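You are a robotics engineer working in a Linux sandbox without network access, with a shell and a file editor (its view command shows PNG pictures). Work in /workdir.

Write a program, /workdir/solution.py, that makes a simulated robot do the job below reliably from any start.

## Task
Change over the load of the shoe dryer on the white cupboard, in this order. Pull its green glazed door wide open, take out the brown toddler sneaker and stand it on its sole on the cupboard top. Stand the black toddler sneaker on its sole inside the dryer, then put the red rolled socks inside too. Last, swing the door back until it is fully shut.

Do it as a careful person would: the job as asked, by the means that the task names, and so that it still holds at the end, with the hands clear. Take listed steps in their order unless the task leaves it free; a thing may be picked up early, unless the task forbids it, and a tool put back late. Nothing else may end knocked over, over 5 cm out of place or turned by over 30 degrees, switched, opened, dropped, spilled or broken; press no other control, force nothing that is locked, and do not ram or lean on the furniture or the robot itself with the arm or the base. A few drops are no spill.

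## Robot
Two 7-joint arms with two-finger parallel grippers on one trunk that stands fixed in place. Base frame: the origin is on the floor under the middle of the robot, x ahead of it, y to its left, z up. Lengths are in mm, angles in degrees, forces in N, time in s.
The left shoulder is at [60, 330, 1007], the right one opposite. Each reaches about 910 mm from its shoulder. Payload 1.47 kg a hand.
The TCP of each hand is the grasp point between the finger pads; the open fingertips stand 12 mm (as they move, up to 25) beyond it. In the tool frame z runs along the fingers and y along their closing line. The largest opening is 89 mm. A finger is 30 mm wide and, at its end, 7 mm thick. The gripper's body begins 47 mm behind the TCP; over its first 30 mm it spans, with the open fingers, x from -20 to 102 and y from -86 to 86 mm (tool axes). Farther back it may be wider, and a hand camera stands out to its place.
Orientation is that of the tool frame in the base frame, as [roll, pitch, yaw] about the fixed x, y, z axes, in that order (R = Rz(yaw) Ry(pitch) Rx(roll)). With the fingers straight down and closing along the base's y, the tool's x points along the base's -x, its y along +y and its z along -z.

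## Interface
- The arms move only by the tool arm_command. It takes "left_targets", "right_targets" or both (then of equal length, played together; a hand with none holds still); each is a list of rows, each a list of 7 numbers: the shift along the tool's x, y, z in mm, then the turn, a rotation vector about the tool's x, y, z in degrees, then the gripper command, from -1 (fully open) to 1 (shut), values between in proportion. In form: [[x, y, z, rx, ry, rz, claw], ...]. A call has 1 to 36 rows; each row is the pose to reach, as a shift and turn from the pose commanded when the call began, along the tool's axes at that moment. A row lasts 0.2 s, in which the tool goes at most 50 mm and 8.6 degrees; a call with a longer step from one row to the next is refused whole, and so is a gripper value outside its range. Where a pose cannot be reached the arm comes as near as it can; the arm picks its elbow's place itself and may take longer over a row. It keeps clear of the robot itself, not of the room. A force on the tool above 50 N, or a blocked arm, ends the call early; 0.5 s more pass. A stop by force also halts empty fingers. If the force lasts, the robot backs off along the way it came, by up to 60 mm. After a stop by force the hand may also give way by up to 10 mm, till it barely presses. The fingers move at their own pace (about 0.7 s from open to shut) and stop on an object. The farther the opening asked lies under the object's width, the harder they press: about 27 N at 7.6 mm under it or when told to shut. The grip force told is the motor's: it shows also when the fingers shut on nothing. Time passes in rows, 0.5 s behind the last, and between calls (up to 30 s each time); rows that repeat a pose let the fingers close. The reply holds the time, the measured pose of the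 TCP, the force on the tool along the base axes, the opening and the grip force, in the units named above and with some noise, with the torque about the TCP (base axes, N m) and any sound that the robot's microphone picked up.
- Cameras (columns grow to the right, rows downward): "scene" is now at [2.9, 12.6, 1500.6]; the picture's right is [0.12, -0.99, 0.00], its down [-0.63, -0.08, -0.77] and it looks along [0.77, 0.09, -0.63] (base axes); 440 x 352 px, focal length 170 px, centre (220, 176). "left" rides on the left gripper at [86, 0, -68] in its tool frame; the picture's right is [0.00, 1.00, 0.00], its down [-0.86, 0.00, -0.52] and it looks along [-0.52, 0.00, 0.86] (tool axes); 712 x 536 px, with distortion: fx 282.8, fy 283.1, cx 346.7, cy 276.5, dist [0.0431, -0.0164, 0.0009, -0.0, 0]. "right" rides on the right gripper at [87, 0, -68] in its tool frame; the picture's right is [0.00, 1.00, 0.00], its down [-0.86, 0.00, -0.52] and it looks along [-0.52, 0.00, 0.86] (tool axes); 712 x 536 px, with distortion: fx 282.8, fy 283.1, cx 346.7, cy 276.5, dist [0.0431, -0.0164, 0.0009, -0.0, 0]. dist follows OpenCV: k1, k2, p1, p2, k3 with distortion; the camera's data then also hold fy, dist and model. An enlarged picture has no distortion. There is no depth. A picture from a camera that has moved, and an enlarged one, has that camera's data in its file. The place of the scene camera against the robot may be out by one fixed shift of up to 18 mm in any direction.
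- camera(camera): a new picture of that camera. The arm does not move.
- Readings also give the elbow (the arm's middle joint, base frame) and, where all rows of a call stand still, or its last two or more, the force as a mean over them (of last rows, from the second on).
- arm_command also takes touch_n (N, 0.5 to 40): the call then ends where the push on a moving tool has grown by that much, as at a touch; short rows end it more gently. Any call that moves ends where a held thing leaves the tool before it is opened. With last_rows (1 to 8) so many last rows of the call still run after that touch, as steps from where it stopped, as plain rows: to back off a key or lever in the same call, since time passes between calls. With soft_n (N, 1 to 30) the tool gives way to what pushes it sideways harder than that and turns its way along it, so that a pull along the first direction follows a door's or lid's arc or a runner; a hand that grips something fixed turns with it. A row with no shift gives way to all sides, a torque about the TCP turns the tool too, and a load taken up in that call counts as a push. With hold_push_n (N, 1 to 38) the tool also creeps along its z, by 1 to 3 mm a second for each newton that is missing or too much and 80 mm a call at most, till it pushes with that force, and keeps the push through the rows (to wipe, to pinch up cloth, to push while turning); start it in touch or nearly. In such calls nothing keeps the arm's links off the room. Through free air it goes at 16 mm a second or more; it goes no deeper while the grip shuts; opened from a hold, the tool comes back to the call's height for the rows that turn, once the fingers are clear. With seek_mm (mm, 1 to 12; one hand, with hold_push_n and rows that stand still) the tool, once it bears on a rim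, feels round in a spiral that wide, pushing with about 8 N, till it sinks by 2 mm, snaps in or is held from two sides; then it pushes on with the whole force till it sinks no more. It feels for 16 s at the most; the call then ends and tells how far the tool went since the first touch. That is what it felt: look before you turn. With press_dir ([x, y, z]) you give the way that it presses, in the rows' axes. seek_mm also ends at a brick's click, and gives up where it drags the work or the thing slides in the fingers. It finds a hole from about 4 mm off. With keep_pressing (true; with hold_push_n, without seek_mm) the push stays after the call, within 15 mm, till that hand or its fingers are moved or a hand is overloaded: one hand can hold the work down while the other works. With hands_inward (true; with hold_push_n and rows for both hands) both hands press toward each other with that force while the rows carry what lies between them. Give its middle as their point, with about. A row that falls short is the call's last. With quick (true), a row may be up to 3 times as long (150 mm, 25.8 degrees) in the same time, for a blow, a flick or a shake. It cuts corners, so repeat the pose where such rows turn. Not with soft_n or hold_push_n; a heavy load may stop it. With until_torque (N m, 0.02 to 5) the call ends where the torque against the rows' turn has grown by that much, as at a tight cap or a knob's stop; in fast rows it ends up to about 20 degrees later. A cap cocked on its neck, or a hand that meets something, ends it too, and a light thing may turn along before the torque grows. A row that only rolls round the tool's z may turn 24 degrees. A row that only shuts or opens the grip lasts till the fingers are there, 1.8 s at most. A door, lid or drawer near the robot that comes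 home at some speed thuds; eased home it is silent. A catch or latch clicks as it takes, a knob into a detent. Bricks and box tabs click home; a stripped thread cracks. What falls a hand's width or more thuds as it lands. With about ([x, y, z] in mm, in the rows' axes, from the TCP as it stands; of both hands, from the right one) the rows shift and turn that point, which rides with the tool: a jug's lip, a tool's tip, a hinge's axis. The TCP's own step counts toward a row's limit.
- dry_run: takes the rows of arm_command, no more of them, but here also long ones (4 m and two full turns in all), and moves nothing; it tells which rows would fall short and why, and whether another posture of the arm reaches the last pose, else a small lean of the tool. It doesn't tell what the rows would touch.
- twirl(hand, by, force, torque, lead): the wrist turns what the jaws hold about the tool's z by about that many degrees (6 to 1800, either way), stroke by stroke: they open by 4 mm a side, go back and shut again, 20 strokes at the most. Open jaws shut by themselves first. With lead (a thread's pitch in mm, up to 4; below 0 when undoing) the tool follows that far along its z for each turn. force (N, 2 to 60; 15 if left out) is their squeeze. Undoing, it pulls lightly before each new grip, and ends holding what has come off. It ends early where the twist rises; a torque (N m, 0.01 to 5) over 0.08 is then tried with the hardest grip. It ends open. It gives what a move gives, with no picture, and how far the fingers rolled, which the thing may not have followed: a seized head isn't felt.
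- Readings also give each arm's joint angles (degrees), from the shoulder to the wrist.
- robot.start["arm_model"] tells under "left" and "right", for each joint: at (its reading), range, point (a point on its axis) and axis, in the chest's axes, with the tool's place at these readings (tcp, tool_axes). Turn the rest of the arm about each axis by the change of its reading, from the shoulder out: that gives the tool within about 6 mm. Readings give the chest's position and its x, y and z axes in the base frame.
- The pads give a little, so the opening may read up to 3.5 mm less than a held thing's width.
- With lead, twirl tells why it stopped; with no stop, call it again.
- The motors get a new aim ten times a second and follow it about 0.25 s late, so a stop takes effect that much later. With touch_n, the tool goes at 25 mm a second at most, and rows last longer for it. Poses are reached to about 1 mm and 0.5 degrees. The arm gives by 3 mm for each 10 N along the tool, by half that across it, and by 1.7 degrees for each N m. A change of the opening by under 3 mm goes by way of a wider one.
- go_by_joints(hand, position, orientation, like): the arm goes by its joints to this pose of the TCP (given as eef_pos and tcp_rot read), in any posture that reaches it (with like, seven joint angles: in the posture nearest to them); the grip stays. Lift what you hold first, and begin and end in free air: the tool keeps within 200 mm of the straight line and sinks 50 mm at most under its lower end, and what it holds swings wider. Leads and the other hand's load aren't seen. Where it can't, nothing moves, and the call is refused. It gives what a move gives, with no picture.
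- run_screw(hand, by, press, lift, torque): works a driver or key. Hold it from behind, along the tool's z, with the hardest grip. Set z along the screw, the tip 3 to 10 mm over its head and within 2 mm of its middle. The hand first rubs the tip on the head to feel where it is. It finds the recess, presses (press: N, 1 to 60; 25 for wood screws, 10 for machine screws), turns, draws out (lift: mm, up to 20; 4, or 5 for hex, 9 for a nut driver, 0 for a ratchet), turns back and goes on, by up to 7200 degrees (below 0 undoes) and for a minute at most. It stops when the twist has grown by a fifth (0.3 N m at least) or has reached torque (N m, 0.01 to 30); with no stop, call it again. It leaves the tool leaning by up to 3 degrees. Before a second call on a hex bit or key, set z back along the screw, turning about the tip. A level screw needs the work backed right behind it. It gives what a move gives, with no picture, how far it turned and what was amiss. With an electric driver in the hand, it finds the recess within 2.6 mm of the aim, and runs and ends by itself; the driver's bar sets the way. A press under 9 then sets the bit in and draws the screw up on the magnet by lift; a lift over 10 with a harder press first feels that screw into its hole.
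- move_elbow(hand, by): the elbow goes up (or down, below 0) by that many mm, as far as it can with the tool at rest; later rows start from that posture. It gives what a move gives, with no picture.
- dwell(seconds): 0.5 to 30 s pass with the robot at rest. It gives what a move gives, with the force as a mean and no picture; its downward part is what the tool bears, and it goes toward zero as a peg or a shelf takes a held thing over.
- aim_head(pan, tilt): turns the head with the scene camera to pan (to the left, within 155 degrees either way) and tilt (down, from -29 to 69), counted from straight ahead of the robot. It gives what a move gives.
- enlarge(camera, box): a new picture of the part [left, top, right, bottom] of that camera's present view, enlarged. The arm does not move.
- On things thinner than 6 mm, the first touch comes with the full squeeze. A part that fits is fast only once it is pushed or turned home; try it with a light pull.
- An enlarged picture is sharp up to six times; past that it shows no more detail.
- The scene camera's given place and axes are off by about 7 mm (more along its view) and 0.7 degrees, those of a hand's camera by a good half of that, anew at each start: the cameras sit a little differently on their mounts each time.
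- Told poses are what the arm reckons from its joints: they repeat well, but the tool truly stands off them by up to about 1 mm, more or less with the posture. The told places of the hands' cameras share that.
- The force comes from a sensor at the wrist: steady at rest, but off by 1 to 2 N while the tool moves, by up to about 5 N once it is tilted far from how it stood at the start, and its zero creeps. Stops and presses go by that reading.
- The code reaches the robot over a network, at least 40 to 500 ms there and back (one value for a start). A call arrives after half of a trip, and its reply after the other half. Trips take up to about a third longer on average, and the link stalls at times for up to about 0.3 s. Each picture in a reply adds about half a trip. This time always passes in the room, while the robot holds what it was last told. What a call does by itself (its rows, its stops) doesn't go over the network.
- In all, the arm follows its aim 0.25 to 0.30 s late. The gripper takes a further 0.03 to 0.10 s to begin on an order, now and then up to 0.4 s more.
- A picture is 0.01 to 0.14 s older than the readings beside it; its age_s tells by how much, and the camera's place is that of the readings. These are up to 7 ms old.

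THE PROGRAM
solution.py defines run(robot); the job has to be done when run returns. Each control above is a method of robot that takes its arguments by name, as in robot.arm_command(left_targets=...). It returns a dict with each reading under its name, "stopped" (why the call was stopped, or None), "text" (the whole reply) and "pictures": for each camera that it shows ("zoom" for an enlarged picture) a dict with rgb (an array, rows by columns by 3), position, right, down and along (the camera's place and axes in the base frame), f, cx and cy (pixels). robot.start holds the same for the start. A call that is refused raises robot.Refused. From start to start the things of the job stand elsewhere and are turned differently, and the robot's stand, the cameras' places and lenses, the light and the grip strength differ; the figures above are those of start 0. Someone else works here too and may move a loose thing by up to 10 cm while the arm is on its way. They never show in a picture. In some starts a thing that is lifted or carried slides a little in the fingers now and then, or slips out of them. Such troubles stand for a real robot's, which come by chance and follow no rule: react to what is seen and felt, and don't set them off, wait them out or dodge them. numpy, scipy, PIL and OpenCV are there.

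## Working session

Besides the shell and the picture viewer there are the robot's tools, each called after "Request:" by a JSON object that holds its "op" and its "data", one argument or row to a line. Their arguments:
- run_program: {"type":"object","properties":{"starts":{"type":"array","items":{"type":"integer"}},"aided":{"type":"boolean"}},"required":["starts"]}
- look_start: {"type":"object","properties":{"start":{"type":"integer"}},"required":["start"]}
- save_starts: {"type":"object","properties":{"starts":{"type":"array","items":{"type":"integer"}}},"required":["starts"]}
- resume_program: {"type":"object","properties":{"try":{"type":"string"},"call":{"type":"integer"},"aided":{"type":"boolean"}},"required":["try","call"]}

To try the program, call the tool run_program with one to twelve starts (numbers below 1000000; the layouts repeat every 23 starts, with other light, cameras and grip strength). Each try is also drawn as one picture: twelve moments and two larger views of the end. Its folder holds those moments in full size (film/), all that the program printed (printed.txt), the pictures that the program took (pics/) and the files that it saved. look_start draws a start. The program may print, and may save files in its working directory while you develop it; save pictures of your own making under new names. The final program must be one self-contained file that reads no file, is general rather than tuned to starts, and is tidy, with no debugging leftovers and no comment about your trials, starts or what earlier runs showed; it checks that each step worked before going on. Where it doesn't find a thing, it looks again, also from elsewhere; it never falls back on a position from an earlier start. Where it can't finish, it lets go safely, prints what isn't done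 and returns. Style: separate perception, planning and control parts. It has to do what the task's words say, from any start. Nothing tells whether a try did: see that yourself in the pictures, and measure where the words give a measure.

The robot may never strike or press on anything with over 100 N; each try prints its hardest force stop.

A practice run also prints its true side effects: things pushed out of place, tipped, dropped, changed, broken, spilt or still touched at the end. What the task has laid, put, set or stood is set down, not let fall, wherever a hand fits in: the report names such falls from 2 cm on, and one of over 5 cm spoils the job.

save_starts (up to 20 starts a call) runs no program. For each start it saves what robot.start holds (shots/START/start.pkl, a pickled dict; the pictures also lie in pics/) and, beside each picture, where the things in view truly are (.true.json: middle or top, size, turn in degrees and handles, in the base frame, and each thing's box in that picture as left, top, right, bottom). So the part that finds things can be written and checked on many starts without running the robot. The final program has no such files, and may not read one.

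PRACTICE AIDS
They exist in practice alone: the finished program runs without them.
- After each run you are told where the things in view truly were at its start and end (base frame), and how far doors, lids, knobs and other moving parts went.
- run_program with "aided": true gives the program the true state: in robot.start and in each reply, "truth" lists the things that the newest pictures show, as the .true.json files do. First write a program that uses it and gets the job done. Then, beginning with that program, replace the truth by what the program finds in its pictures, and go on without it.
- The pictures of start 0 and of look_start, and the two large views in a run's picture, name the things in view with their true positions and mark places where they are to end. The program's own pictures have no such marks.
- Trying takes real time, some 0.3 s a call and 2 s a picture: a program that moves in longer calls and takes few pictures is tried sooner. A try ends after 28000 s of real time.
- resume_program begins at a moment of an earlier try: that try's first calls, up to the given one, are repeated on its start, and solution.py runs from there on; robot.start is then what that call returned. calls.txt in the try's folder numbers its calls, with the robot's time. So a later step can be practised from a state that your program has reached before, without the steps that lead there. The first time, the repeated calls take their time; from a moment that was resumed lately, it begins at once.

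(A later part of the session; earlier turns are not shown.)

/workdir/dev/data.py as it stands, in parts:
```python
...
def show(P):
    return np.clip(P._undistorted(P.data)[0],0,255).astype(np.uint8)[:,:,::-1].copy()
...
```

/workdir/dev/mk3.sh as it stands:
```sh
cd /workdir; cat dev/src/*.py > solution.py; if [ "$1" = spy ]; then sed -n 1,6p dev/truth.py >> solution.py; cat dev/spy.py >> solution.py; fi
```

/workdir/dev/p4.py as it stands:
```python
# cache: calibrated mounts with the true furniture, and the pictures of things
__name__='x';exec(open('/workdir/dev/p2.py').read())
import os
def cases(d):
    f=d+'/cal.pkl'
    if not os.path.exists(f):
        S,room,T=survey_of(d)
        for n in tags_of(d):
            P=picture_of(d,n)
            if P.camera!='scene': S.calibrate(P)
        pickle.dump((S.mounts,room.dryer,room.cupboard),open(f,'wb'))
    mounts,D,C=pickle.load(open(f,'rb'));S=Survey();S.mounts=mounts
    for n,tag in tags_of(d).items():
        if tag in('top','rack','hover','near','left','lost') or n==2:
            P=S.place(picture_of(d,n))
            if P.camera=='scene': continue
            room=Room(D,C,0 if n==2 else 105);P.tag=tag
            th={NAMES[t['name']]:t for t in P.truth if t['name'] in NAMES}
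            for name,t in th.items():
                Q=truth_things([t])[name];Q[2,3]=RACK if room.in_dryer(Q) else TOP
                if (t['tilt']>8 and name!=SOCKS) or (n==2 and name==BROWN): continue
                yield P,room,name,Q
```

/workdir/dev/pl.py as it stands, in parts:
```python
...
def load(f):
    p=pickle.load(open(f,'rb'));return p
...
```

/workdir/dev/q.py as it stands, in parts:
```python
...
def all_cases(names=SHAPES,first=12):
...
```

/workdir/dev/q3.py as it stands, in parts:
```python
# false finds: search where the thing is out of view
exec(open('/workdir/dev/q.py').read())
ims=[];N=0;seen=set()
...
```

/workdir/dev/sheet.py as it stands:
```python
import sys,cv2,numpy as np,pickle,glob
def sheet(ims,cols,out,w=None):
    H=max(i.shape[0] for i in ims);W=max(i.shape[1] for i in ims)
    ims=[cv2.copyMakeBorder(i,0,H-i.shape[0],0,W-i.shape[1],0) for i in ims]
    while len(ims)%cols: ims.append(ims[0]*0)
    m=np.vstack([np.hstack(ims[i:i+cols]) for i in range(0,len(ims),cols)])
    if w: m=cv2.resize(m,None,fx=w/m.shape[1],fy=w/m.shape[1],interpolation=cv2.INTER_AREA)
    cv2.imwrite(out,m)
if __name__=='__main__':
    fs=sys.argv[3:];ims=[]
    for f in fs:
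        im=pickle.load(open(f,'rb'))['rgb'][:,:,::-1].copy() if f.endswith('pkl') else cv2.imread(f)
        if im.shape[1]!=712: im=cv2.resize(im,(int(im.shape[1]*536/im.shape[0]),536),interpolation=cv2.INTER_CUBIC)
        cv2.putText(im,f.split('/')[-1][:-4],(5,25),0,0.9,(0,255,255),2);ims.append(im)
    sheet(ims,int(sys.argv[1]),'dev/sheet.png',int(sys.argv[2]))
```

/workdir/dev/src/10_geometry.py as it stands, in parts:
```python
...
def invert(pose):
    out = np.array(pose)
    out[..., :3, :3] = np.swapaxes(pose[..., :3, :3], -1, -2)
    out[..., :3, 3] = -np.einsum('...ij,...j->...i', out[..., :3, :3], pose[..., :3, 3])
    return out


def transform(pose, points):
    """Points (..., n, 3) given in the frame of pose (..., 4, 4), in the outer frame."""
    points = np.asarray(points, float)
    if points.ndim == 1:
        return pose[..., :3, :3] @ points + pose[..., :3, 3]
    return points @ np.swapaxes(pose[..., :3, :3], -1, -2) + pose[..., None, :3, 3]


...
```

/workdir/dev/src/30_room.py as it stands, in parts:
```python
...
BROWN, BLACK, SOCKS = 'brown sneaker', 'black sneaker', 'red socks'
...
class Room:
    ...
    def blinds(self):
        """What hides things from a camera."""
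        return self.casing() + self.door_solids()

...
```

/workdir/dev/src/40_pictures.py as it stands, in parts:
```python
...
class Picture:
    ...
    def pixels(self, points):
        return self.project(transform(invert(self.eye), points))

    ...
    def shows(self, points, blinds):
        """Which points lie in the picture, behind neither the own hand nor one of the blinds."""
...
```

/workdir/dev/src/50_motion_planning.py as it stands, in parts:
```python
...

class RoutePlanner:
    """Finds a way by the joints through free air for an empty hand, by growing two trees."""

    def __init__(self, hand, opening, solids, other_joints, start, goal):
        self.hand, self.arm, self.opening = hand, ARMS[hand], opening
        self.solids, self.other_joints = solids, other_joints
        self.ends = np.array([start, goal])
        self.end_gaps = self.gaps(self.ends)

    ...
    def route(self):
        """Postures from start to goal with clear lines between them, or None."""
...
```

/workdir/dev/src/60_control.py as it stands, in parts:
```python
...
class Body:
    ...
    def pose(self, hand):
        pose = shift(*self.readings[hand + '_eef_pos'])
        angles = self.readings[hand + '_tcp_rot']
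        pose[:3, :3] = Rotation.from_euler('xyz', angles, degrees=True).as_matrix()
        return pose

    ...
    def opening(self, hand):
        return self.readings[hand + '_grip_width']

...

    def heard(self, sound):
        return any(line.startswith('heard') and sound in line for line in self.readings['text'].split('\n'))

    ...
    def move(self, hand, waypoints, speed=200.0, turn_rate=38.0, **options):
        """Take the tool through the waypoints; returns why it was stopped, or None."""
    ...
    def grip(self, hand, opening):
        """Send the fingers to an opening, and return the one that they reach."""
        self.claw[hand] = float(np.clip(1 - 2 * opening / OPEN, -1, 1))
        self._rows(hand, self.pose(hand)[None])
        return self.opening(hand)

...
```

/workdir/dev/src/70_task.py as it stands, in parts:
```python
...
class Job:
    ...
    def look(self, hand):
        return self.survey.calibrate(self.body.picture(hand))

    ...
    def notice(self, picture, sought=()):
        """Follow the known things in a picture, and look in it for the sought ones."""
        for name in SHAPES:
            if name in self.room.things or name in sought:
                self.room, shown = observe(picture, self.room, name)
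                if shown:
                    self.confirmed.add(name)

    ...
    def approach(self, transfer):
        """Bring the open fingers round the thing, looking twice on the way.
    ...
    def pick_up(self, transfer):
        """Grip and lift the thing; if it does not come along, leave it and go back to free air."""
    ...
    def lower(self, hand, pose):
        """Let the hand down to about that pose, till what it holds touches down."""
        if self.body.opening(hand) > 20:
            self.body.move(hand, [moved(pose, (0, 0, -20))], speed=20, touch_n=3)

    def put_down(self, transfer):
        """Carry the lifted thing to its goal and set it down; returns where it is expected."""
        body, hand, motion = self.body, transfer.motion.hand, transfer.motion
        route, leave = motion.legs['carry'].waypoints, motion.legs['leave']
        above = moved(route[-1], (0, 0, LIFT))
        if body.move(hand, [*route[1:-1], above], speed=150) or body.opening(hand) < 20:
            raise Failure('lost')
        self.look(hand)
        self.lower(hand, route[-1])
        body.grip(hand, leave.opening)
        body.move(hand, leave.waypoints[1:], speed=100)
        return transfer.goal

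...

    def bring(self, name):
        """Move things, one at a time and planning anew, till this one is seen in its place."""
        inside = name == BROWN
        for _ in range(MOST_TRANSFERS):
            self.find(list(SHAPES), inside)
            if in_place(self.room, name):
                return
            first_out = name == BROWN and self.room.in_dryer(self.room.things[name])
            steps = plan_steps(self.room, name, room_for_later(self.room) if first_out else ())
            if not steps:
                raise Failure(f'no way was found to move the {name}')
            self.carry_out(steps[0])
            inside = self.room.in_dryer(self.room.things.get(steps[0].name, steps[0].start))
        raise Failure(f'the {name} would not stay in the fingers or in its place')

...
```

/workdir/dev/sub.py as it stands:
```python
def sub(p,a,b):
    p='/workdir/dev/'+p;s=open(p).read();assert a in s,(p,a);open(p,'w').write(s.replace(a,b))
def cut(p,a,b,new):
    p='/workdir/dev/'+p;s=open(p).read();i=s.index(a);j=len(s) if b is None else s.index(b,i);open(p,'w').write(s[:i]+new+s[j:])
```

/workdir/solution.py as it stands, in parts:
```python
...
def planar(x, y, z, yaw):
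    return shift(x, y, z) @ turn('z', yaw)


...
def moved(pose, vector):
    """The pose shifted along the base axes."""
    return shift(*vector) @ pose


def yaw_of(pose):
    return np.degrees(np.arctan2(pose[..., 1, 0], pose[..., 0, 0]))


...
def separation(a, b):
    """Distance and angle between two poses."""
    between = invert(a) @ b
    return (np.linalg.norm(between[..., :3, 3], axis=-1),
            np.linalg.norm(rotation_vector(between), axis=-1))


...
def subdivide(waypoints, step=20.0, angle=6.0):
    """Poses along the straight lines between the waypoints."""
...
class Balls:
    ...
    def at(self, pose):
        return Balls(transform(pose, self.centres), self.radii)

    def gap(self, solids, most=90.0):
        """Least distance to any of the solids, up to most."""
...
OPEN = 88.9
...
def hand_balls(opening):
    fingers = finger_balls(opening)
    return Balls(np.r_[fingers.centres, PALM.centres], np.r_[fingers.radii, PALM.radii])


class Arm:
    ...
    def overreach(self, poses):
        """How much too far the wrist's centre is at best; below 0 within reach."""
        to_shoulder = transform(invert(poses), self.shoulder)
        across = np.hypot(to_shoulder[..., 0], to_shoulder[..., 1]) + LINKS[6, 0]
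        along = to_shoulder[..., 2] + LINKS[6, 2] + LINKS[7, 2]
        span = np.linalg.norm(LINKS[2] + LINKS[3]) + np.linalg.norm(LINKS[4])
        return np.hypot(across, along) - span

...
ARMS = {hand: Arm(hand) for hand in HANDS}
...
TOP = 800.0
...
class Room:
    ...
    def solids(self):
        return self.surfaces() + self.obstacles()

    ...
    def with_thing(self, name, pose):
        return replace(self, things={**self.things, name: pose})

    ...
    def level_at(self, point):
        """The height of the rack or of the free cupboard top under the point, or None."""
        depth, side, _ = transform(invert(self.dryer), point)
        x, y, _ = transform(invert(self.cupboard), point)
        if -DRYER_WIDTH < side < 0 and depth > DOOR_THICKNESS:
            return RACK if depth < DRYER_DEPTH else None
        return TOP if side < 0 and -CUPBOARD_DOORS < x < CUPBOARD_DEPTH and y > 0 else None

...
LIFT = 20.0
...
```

Request:
{"op": "run_program", "data": {
  "starts": [0,12,16,6],
  "aided": true
}}

```text
start 0: the program ran to its end; ended at 219 s after 137 calls; force stops 0; side effects: none; picture: runs/014_start0/film.png
truly, at the start (base frame, mm): shoe dryer door middle [603.0, 84.0, 953.0], turned to 0.0 degrees (shut 0.0, open 110.0); right toddler suede sneaker middle [716.0, 49.0, 869.0], turned -177.0 degrees; shoe-care cupboard top top [855.0, 300.0, 800.0], turned -90.0 degrees; right toddler mesh sneaker middle [778.0, -235.0, 835.0], turned -87.0 degrees; shoe dryer top [773.0, 103.0, 836.0], turned 93.0 degrees; rolled socks middle [662.0, -291.0, 830.0], turned 74.0 degrees; start button of the shoe dryer middle [599.0, -57.0, 1128.0], slid to -0.0 (shut 0.0, open 4.0)
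truly, at the end (base frame, mm): shoe dryer door middle [603.0, 84.0, 953.0], turned to 0.0 degrees (shut 0.0, open 110.0); right toddler suede sneaker middle [934.0, -268.0, 833.0], turned -161.0 degrees; shoe-care cupboard top top [855.0, 300.0, 800.0], turned -90.0 degrees; right toddler mesh sneaker middle [705.0, 159.0, 871.0], turned -130.0 degrees; shoe dryer top [773.0, 103.0, 836.0], turned 93.0 degrees; rolled socks middle [698.0, 21.0, 866.0], turned 3.0 degrees
truly, parts that move: shoe dryer door turns from 0 (shut) to 110 (open) degrees: 0 at the start, 0 to 104.7 on the way, 0 at the end; start button of the shoe dryer slides from 0 (shut) to 4 (open) mm: -0 at the start, -0 to -0 on the way, -0 at the end; shoe dryer fan turns from 0 (shut) to 360 (open) degrees: -0 at the start, -0 to -0 on the way, 0 at the end; right shoe-care cupboard door turns from 0 (shut) to 108 (open) degrees: 0 at the start, 0 to 0 on the way, 0 at the end
PLAN t77 brown r c23 x15 h26 p147 sk10 top
PLAN t107 black r c34 x-17 h46 p147 sk20 in
PLAN t133 red s r c11 x-17 h30 p33 sk0 in

start 12: the program ran to its end; ended at 290 s after 166 calls; force stops 0; side effects: none; picture: runs/014_start12/film.png
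truly, at the start (base frame, mm): shoe dryer door middle [569.0, 110.0, 953.0], turned to 0.0 degrees (shut 0.0, open 110.0); right toddler suede sneaker middle [680.0, 70.0, 869.0], turned -180.0 degrees; shoe-care cupboard top top [755.0, 300.0, 800.0], turned -90.0 degrees; right toddler mesh sneaker middle [741.0, -228.0, 835.0], turned -25.0 degrees; shoe dryer top [740.0, 120.0, 836.0], turned 90.0 degrees; rolled socks middle [587.0, -203.0, 830.0], turned 15.0 degrees; start button of the shoe dryer middle [557.0, -30.0, 1128.0], slid to -0.0 (shut 0.0, open 4.0); shoe dryer middle [756.0, 120.0, 977.0], turned 90.0 degrees
truly, at the end (base frame, mm): shoe dryer door middle [569.0, 110.0, 953.0], turned to 0.0 degrees (shut 0.0, open 110.0); right toddler suede sneaker middle [852.0, -286.0, 833.0], turned -133.0 degrees; shoe-care cupboard top top [755.0, 300.0, 800.0], turned -90.0 degrees; right toddler mesh sneaker middle [677.0, 160.0, 871.0], turned -179.0 degrees; shoe dryer top [740.0, 120.0, 836.0], turned 90.0 degrees; rolled socks middle [660.0, 42.0, 866.0], turned 0.0 degrees
truly, parts that move: shoe dryer door turns from 0 (shut) to 110 (open) degrees: 0 at the start, 0 to 105.9 on the way, 0 at the end; start button of the shoe dryer slides from 0 (shut) to 4 (open) mm: -0 at the start, -0 to -0 on the way, -0 at the end; shoe dryer fan turns from 0 (shut) to 360 (open) degrees: -0 at the start, -0 to -0 on the way, -0 at the end; right shoe-care cupboard door turns from 0 (shut) to 108 (open) degrees: 0 at the start, 0 to 0 on the way, 0 at the end
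PLAN t70 brown r c49 x-17 h38 p147 sk0 top
PLAN t112 black r c13 x15 h26 p90 sk12 top
PLAN t143 black r c15 x0 h26 p135 sk0 in
PLAN t169 red s l c9 x-17 h30 p45 sk0 in

start 16: the program ran to its end; ended at 297 s after 155 calls; force stops 0; side effects: sock pair tipped; picture: runs/014_start16/film.png
truly, at the start (base frame, mm): shoe dryer door middle [700.0, -27.0, 953.0], turned to 0.0 degrees (shut 0.0, open 110.0); right toddler suede sneaker middle [766.0, -124.0, 869.0], turned 144.0 degrees; right toddler mesh sneaker middle [549.0, -460.0, 835.0], turned -98.0 degrees; shoe dryer top [844.0, -118.0, 836.0], turned 54.0 degrees; rolled socks middle [597.0, -279.0, 830.0], turned -58.0 degrees; start button of the shoe dryer middle [609.0, -133.0, 1128.0], slid to -0.0 (shut 0.0, open 4.0)
truly, at the end (base frame, mm): shoe dryer door middle [700.0, -27.0, 953.0], turned to 0.0 degrees (shut 0.0, open 110.0); right toddler suede sneaker middle [714.0, -465.0, 833.0], turned 133.0 degrees; right toddler mesh sneaker middle [814.0, -43.0, 871.0], turned -162.0 degrees; shoe dryer top [844.0, -118.0, 836.0], turned 54.0 degrees; rolled socks middle [714.0, -147.0, 869.0], turned -51.0 degrees; start button of the shoe dryer middle [609.0, -133.0, 1128.0], slid to -0.0 (shut 0.0, open 4.0)
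truly, parts that move: shoe dryer door turns from 0 (shut) to 110 (open) degrees: 0 at the start, 0 to 104.1 on the way, 0 at the end; start button of the shoe dryer slides from 0 (shut) to 4 (open) mm: -0 at the start, -0 to -0 on the way, -0 at the end; shoe dryer fan turns from 0 (shut) to 360 (open) degrees: -0 at the start, -0 to -0 on the way, -0 at the end; right shoe-care cupboard door turns from 0 (shut) to 108 (open) degrees: 0 at the start, 0 to 0 on the way, 0 at the end
PLAN t88 brown r c16 x15 h26 p147 sk0 top
PLAN t138 black r c26 x30 h26 p147 sk10 in
PLAN t177 red s r c25 x15 h30 p147 sk10 in
  seen red socks shot 24 err [-1.9 -1.2  1. ] tilt 44 changed [72.8  1.5] judge 0.86 0.94
PLAN t200 red s l c8 x-17 h30 p45 sk0 in

start 6: the program ran to its end; ended at 227 s after 131 calls; force stops 0; side effects: none; picture: runs/014_start6/film.png
truly, at the start (base frame, mm): shoe dryer door middle [669.0, 60.0, 953.0], turned to 0.0 degrees (shut 0.0, open 110.0); right toddler suede sneaker middle [780.0, 20.0, 869.0], turned -180.0 degrees; right toddler mesh sneaker middle [694.0, -196.0, 835.0], turned 14.0 degrees; shoe dryer top [840.0, 70.0, 836.0], turned 90.0 degrees; rolled socks middle [805.0, -311.0, 830.0], turned 144.0 degrees; start button of the shoe dryer middle [658.0, -80.0, 1128.0], slid to -0.0 (shut 0.0, open 4.0)
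truly, at the end (base frame, mm): shoe dryer door middle [669.0, 60.0, 953.0], turned to 0.0 degrees (shut 0.0, open 110.0); right toddler suede sneaker middle [913.0, -224.0, 833.0], turned 179.0 degrees; right toddler mesh sneaker middle [769.0, 131.0, 871.0], turned 16.0 degrees; shoe dryer top [840.0, 70.0, 836.0], turned 90.0 degrees; rolled socks middle [761.0, -11.0, 866.0], turned 176.0 degrees
truly, parts that move: shoe dryer door turns from 0 (shut) to 110 (open) degrees: 0 at the start, 0 to 105.4 on the way, 0 at the end; start button of the shoe dryer slides from 0 (shut) to 4 (open) mm: -0 at the start, -0 to -0 on the way, -0 at the end; shoe dryer fan turns from 0 (shut) to 360 (open) degrees: -0 at the start, -0 to -0 on the way, -0 at the end; right shoe-care cupboard door turns from 0 (shut) to 108 (open) degrees: 0 at the start, 0 to 0 on the way, 0 at the end
PLAN t81 brown r c26 x0 h30 p147 sk0 top
PLAN t112 black r c21 x-17 h46 p45 sk0 in
PLAN t137 red s r c9 x-17 h30 p45 sk10 in
```

```bash
cd /workdir; awk '/PLAN t177/,/door/' runs/014_start16/log.txt | grep -v " J " | cut -c1-190; python dev/sheet.py 4 1800 runs/014_start16/shot{19,21,22,23,24,26,28,30}.pkl
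```

```text
PLAN t177 red s r c25 x15 h30 p147 sk10 in
   SHOT 23 right approach<carry_out<carry_out
  seen red socks shot 23 err [-0.8 -3.4 -0.5] tilt 0 changed [1.5 3. ] judge 0.99 0.98
197.2 r 5 [619.1, -339.4, 862.6] F [-0.7, 0.0, -0.4] w 88.9 0.1
   SHOT 24 right approach<carry_out<carry_out
  seen red socks shot 24 err [-1.9 -1.2  1. ] tilt 44 changed [72.8  1.5] judge 0.86 0.94
200.2 r 3 [617.5, -341.7, 924.5] F [-1.1, 0.1, -0.2] w 88.9 0.0
PLAN t200 red s l c8 x-17 h30 p45 sk0 in
   SHOT 25 left approach<carry_out<carry_out
  seen red socks shot 25 err [ 0.  -2.4 -0.5] tilt 48 changed [2.2 1.5] judge 1.02 0.96
213.7 l 4 [499.6, -256.3, 872.0] F [-0.3, -0.1, 0.5] w 88.9 0.0
   SHOT 26 left approach<carry_out<carry_out
  seen red socks shot 26 err [-1.  -3.4 -0.5] tilt 48 changed [1.4 0. ] judge 1.01 0.94
217.6 l 3 [517.8, -292.6, 830.0] F [-0.1, 0.4, 0.4] w 88.9 0.1
   SHOT 27 left pick_up<carry_out<carry_out
220.3 l 1 [518.7, -293.2, 832.9] F [-0.3, -0.8, 4.1] w 39.2 23.8
      T rolled socks [529.0, -312.0, 833.0] -62.0 tilt 48 [787.0, 879.0] in hand [15.2 -0.1 15.1]
   SHOT 28 left pick_up<carry_out<carry_out
222.0 l 3 [518.0, -292.4, 846.1] F [-0.4, 0.4, 0.1] w 38.9 22.8
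      T rolled socks [528.0, -312.0, 846.0] -62.0 tilt 47 [800.0, 892.0] in hand [15.6  0.5 15.5]
   SHOT 29 left pick_up<carry_out<carry_out
226.3 l 16 [700.1, -129.7, 886.6] F [-0.4, 0.0, 0.3] w 38.9 22.7
      T rolled socks [714.0, -146.0, 887.0] -51.0 tilt 47 [841.0, 932.0] in hand [15.4 -0.4 14.9]
   SHOT 30 left put_down<carry_out<carry_out
228.9 l 12 [700.1, -130.8, 868.8] F [0.1, 0.2, 1.0] w 38.9 22.5 stopped in row 8 (left hand): the force on the tool changed by as much as was asked; the commanded pose now li
      T rolled socks [714.0, -148.0, 869.0] -51.0 tilt 47 [823.0, 915.0] in hand [15.8  0.1 15.5]
230.3 l 1 [700.0, -130.7, 868.4] F [-0.1, 0.5, 0.7] w 88.9 0.0
232.2 l 5 [658.1, -85.7, 911.5] F [-0.2, 0.1, 0.6] w 88.9 0.1
   SHOT 31 left carry_out<carry_out<bring
  seen black sneaker shot 31 err [-0.  -0.4 -1.4] tilt 0 changed [1. 0.] judge 0.71 0.59
  seen red socks shot 31 err [ 0.4 -3.2  0.1] tilt 48 changed [5. 0.] judge 1.01 0.94
   SHOT 32 left views<find<check_load
  seen black sneaker shot 32 err [-1.  -0.3 -1.4] tilt 0 changed [1. 0.] judge 0.97 0.59
  seen red socks shot 32 err [ 6.4 -3.2  0.1] tilt 48 changed [6. 0.] judge 1.01 0.96
   SHOT 33 right views<find<check_load
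  seen brown sneaker shot 33 err [ 0.3 -3.4  0.6] tilt 0 changed [2.8 0. ] judge 1.00 0.94
247.7 l 1 [358.7, 469.0, 1282.8] F [-0.3, 0.4, 0.5] w 69.8 0.1
251.4 l 3 [618.6, 373.4, 1124.1] F [-0.6, 0.2, 0.6] w 69.8 0.0
253.5 l 2 [617.9, 373.8, 1089.2] F [-0.2, 0.3, 0.2] w 69.8 0.0
254.9 l 1 [617.8, 374.0, 1089.0] F [-0.2, 0.5, 0.6] w 27.7 0.0
259.6 l 20 [536.4, 42.5, 1089.4] F [-0.4, 0.5, 0.4] w 27.7 0.0
261.0 l 1 [536.3, 42.4, 1089.4] F [-0.4, 0.5, 0.5] w 69.8 0.1
262.3 l 3 [536.0, 42.0, 1159.4] F [-0.4, 0.1, 0.3] w 69.8 0.0
   SHOT 34 left check_door<move_by_edge<shut_door
```

View /workdir/dev/sheet.png

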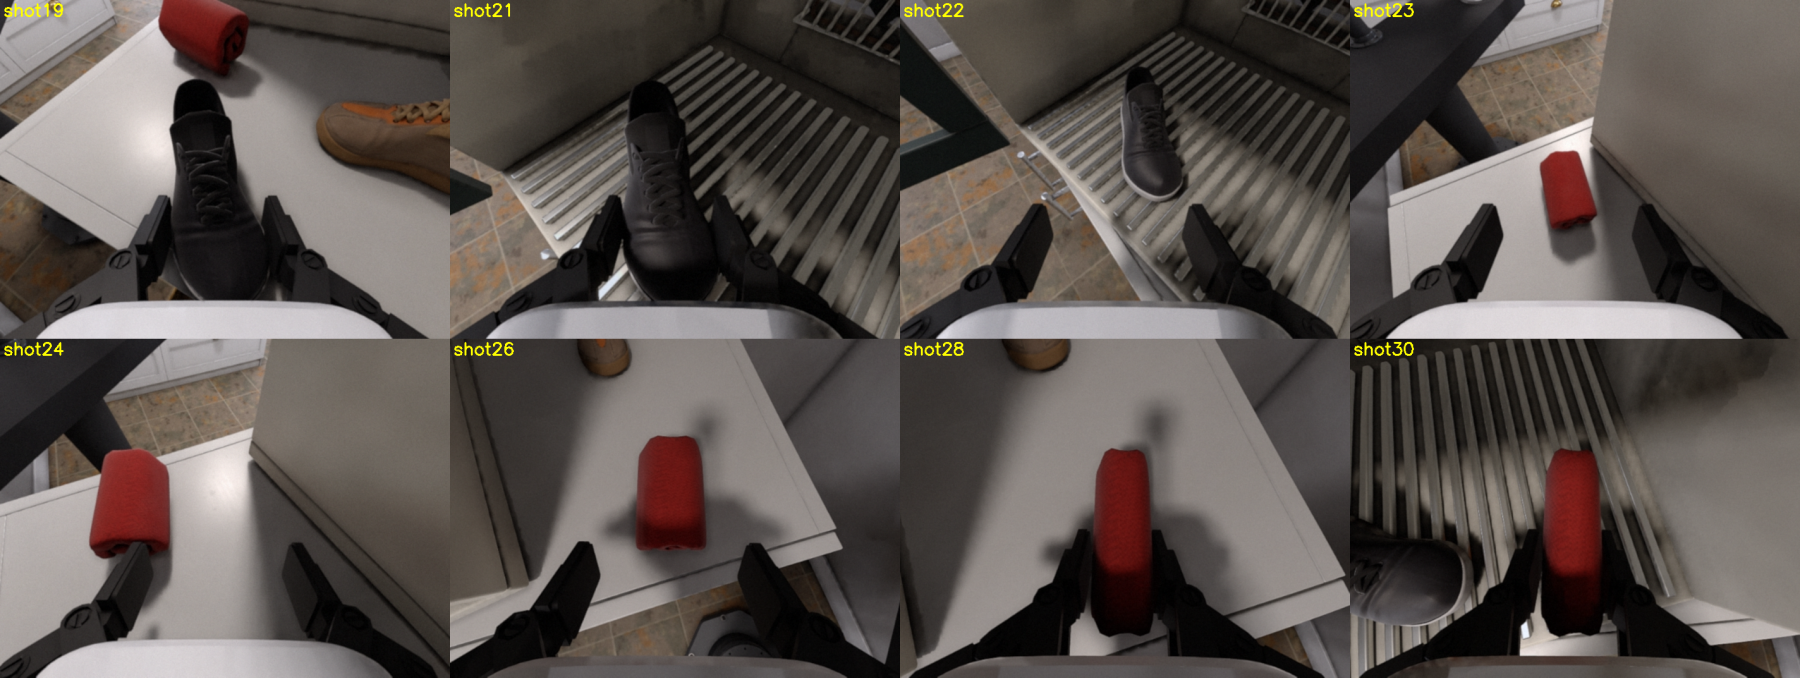

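```bash
cd /workdir; grep -l MOVED runs/*/printed.txt; grep -h -B2 MOVED runs/*/printed.txt | cut -c1-140; for d in runs/012_start*; do echo $d $(grep "T red" $d/printed.txt | grep -o "tilt [0-9]*" | awk '{printf $2" "}'); done; for d in runs/014_start*; do echo $d $(grep -E "T rolled|seen red" $d/log.txt | grep -o "tilt [0-9]*" | awk '{printf $2" "}'); done
python - <<'E'
import json,glob
for s in range(23):
    T={t['name']:t for c in ['scene','left','right'] for t in json.load(open(f'/workdir/shots/{s}/pics/000_{c}.true.json'))['things']}
    t=T['rolled socks'];print(s,t['tilt'],t['size'],t['centre'][2],end=' | ')
E
```

```text
runs/012_start10 0 0 0 0 1 4 5 0 0
runs/012_start12
runs/012_start13 0 0 0 2 2 15 15 19 19
runs/012_start5 0 0 0 0 1 0 0 1 0
runs/012_start7 0 0 0 1 0 1 1 0 0
runs/012_start8 0 0 0 0 0 0 0 0 0
runs/014_start0 0 0 0 2 2 2 2 0 0
runs/014_start12 0 0 0 0 1 1 1 1 1 1
runs/014_start16 0 0 0 0 44 48 48 48 47 47 47 48 48
runs/014_start6 0 0 0 0 0 0 2 1 1 0 0
0 0 [85.0, 70.0, 59.0] 830.0 | 1 0 [85.0, 70.0, 59.0] 830.0 | 2 0 [85.0, 70.0, 59.0] 830.0 | 3 0 [85.0, 70.0, 59.0] 830.0 | 4 0 [85.0, 70.0, 59.0] 830.0 | 5 0 [85.0, 70.0, 59.0] 830.0 | 6 0 [85.0, 70.0, 59.0] 830.0 | 7 0 [85.0, 70.0, 59.0] 830.0 | 8 0 [85.0, 70.0, 59.0] 830.0 | 9 0 [85.0, 70.0, 59.0] 830.0 | 10 0 [85.0, 70.0, 59.0] 830.0 | 11 0 [85.0, 70.0, 59.0] 830.0 | 12 0 [85.0, 70.0, 59.0] 830.0 | 13 0 [85.0, 70.0, 59.0] 830.0 | 14 0 [85.0, 70.0, 59.0] 830.0 | 15 0 [85.0, 70.0, 59.0] 830.0 | 16 0 [85.0, 70.0, 59.0] 830.0 | 17 0 [85.0, 70.0, 59.0] 830.0 | 18 0 [85.0, 70.0, 59.0] 830.0 | 19 0 [85.0, 70.0, 59.0] 830.0 | 20 0 [85.0, 70.0, 59.0] 830.0 | 21 0 [85.0, 70.0, 59.0] 830.0 | 22 0 [85.0, 70.0, 59.0] 830.0 | 
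```

```bash
cd /workdir; export OMP_NUM_THREADS=1 OPENBLAS_NUM_THREADS=1
cat > dev/q4.py <<'E'
exec(open('/workdir/dev/q.py').read())
ims=[]
for P,room,name,Q in all_cases([SOCKS]):
    e=transform(invert(Q),P.eye[:3,3])-(0,0,30);d=np.linalg.norm(e)
    if d>260 or not P.shows(transform(Q,[(0,0,30)]),room.blinds())[0]: continue
    t=[t for t in P.truth if t['name']=='rolled socks'][0]
    im=P.data['rgb'][:,:,::-1];im=show(P);c=P.pixels(Q[:3,3]+(0,0,30));r=65*P.focal[0]/((Q[:3,3]+(0,0,30)-P.eye[:3,3])@P.eye[:3,2]);size=220
    im=cv2.warpAffine(im,np.array([[size/2/r,0,size/2-c[0]*size/2/r],[0,size/2/r,size/2-c[1]*size/2/r]]),(size,size),flags=cv2.INTER_CUBIC)
    im=np.uint8(255*(im/255.)**.6);az=np.degrees(np.arctan2(e[1],e[0]));cv2.putText(im,f"az{az:.0f} el{np.degrees(np.arcsin(e[2]/d)):.0f} t{t['tilt']}",(3,14),0,.5,(0,255,255),1);ims.append((az%360,len(ims),im))
print(len(ims));sheet([i[2] for i in sorted(ims)][:48],8,'dev/sheet.png',1760)
E
python dev/q4.py
```

```text
39
```

View /workdir/dev/sheet.png

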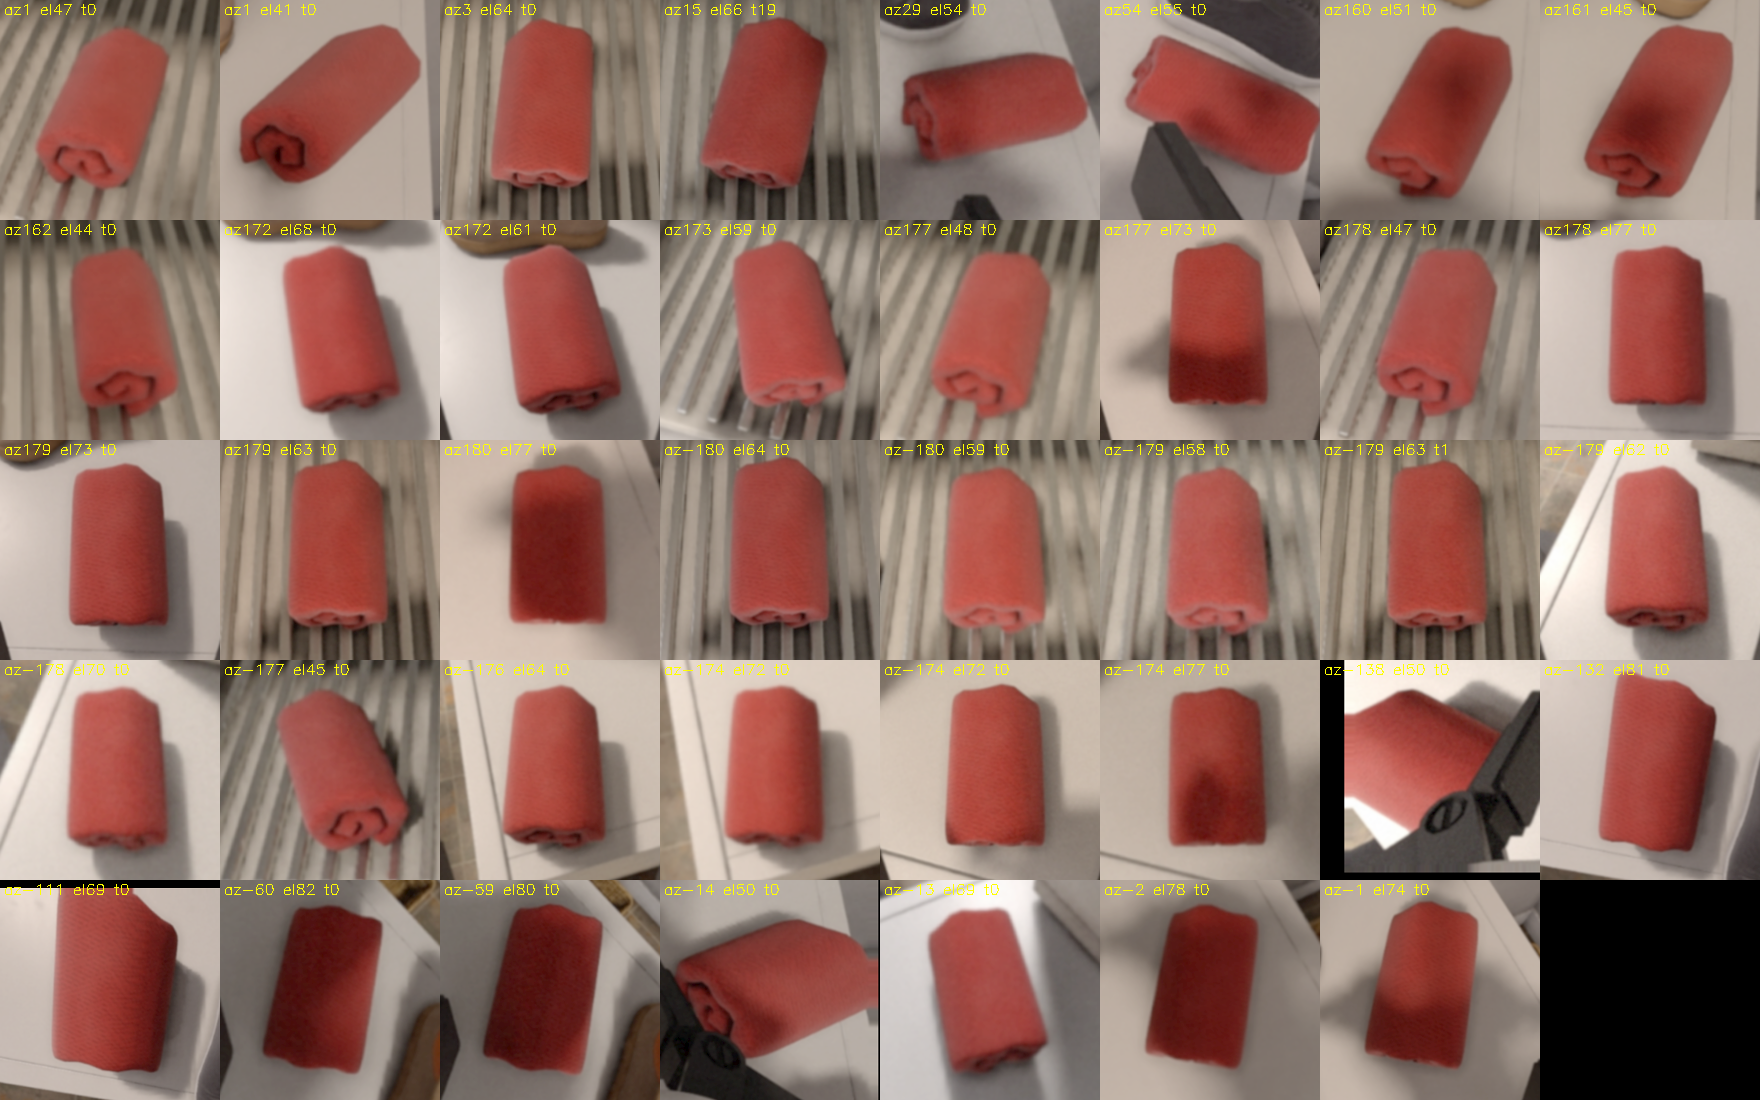

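```bash
cd /workdir; export OMP_NUM_THREADS=1 OPENBLAS_NUM_THREADS=1
python - <<'E'
exec(open('dev/sub.py').read())
p='src/70_task.py'
cut(p,"    def put_down(self","    def bring(self",'''    def put_down(self, hand, route, leave):
        """Carry the held thing along the route, set it down and leave it; tells whether it got there."""
        body = self.body
        if body.move(hand, [*route[:-1], moved(route[-1], (0, 0, LIFT))], speed=150) or not body.holds(hand):
            return False
        self.look(hand)
        self.lower(hand, route[-1])
        body.grip(hand, leave.opening)
        body.move(hand, leave.waypoints[1:], speed=100)
        return True

    def carry(self, transfer):
        """Take the lifted thing to its goal, or back if the way is blocked; returns where it is left."""
        body, hand, legs = self.body, transfer.motion.hand, transfer.motion.legs
        if self.put_down(hand, legs['carry'].waypoints[1:], legs['leave']):
            return transfer.goal
        if body.holds(hand):
            poses = legs['carry'].poses()
            back = poses[separation(poses, body.pose(hand))[0].argmin():1:-1]
            leave = replace(legs['reach'], waypoints=legs['reach'].waypoints[::-1])
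            if self.put_down(hand, [*back, poses[0]], leave):
                self.room.failed[transfer.name, transfer.grasp] += 1
                return transfer.start
        thing = body.pose(hand) @ invert(transfer.motion.hold)
        below = planar(*thing[:2, 3], self.room.level_at(thing[:3, 3]) or TOP, yaw_of(thing))
        self.room = self.room.with_thing(transfer.name, below)
        self.look(hand)
        self.let_go(hand, legs['reach'].opening)
        return below

    def let_go(self, hand, opening=OPEN):
        """Set down what the hand may still hold, open it and draw it back."""
        self.lower(hand, moved(self.body.pose(hand), (0, 0, -90)))
        self.body.grip(hand, opening)
        self.body.move(hand, [plan_retreat(self.room, hand, self.body.pose(hand), opening)], speed=80)

    def carry_out(self, transfer):
        transfer = self.approach(transfer)
        if transfer:
            if self.pick_up(transfer):
                self.room = self.room.with_thing(transfer.name, self.carry(transfer))
            self.confirmed.discard(transfer.name)
            self.notice(self.look(transfer.motion.hand))

''')
sub(p,"        if self.body.opening(hand) > 20:\n","        if self.body.holds(hand):\n")
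sub('src/60_control.py',"    def heard(self",'''    def holds(self, hand):
        """Whether the shut fingers have something thicker than the door's handle between them."""
        return self.claw[hand] == 1 and self.opening(hand) > 20

    def heard(self''')
sub('src/50_motion_planning.py',"class RoutePlanner:",'''def plan_retreat(room, hand, pose, opening):
    """The end of the roomiest short way by which a hand draws back from where it is."""
    def roominess(end):
        gaps = hand_balls(opening).at(subdivide([pose, end], 10)).gap(room.solids(), 30.0)
        return gaps.min() + gaps.mean() - 100 * (ARMS[hand].overreach(end) > -4)

    outward = -room.dryer[:3, 0]
    directions = -pose[:3, 2], Z, outward + Z, outward + 0.3 * Z
    return max((moved(pose, 80 * way / np.linalg.norm(way)) for way in directions), key=roominess)


class RoutePlanner:''')
E
sh dev/mk3.sh spy; python -c "import ast;ast.parse(open('solution.py').read())"
```

```text
(no output)
```

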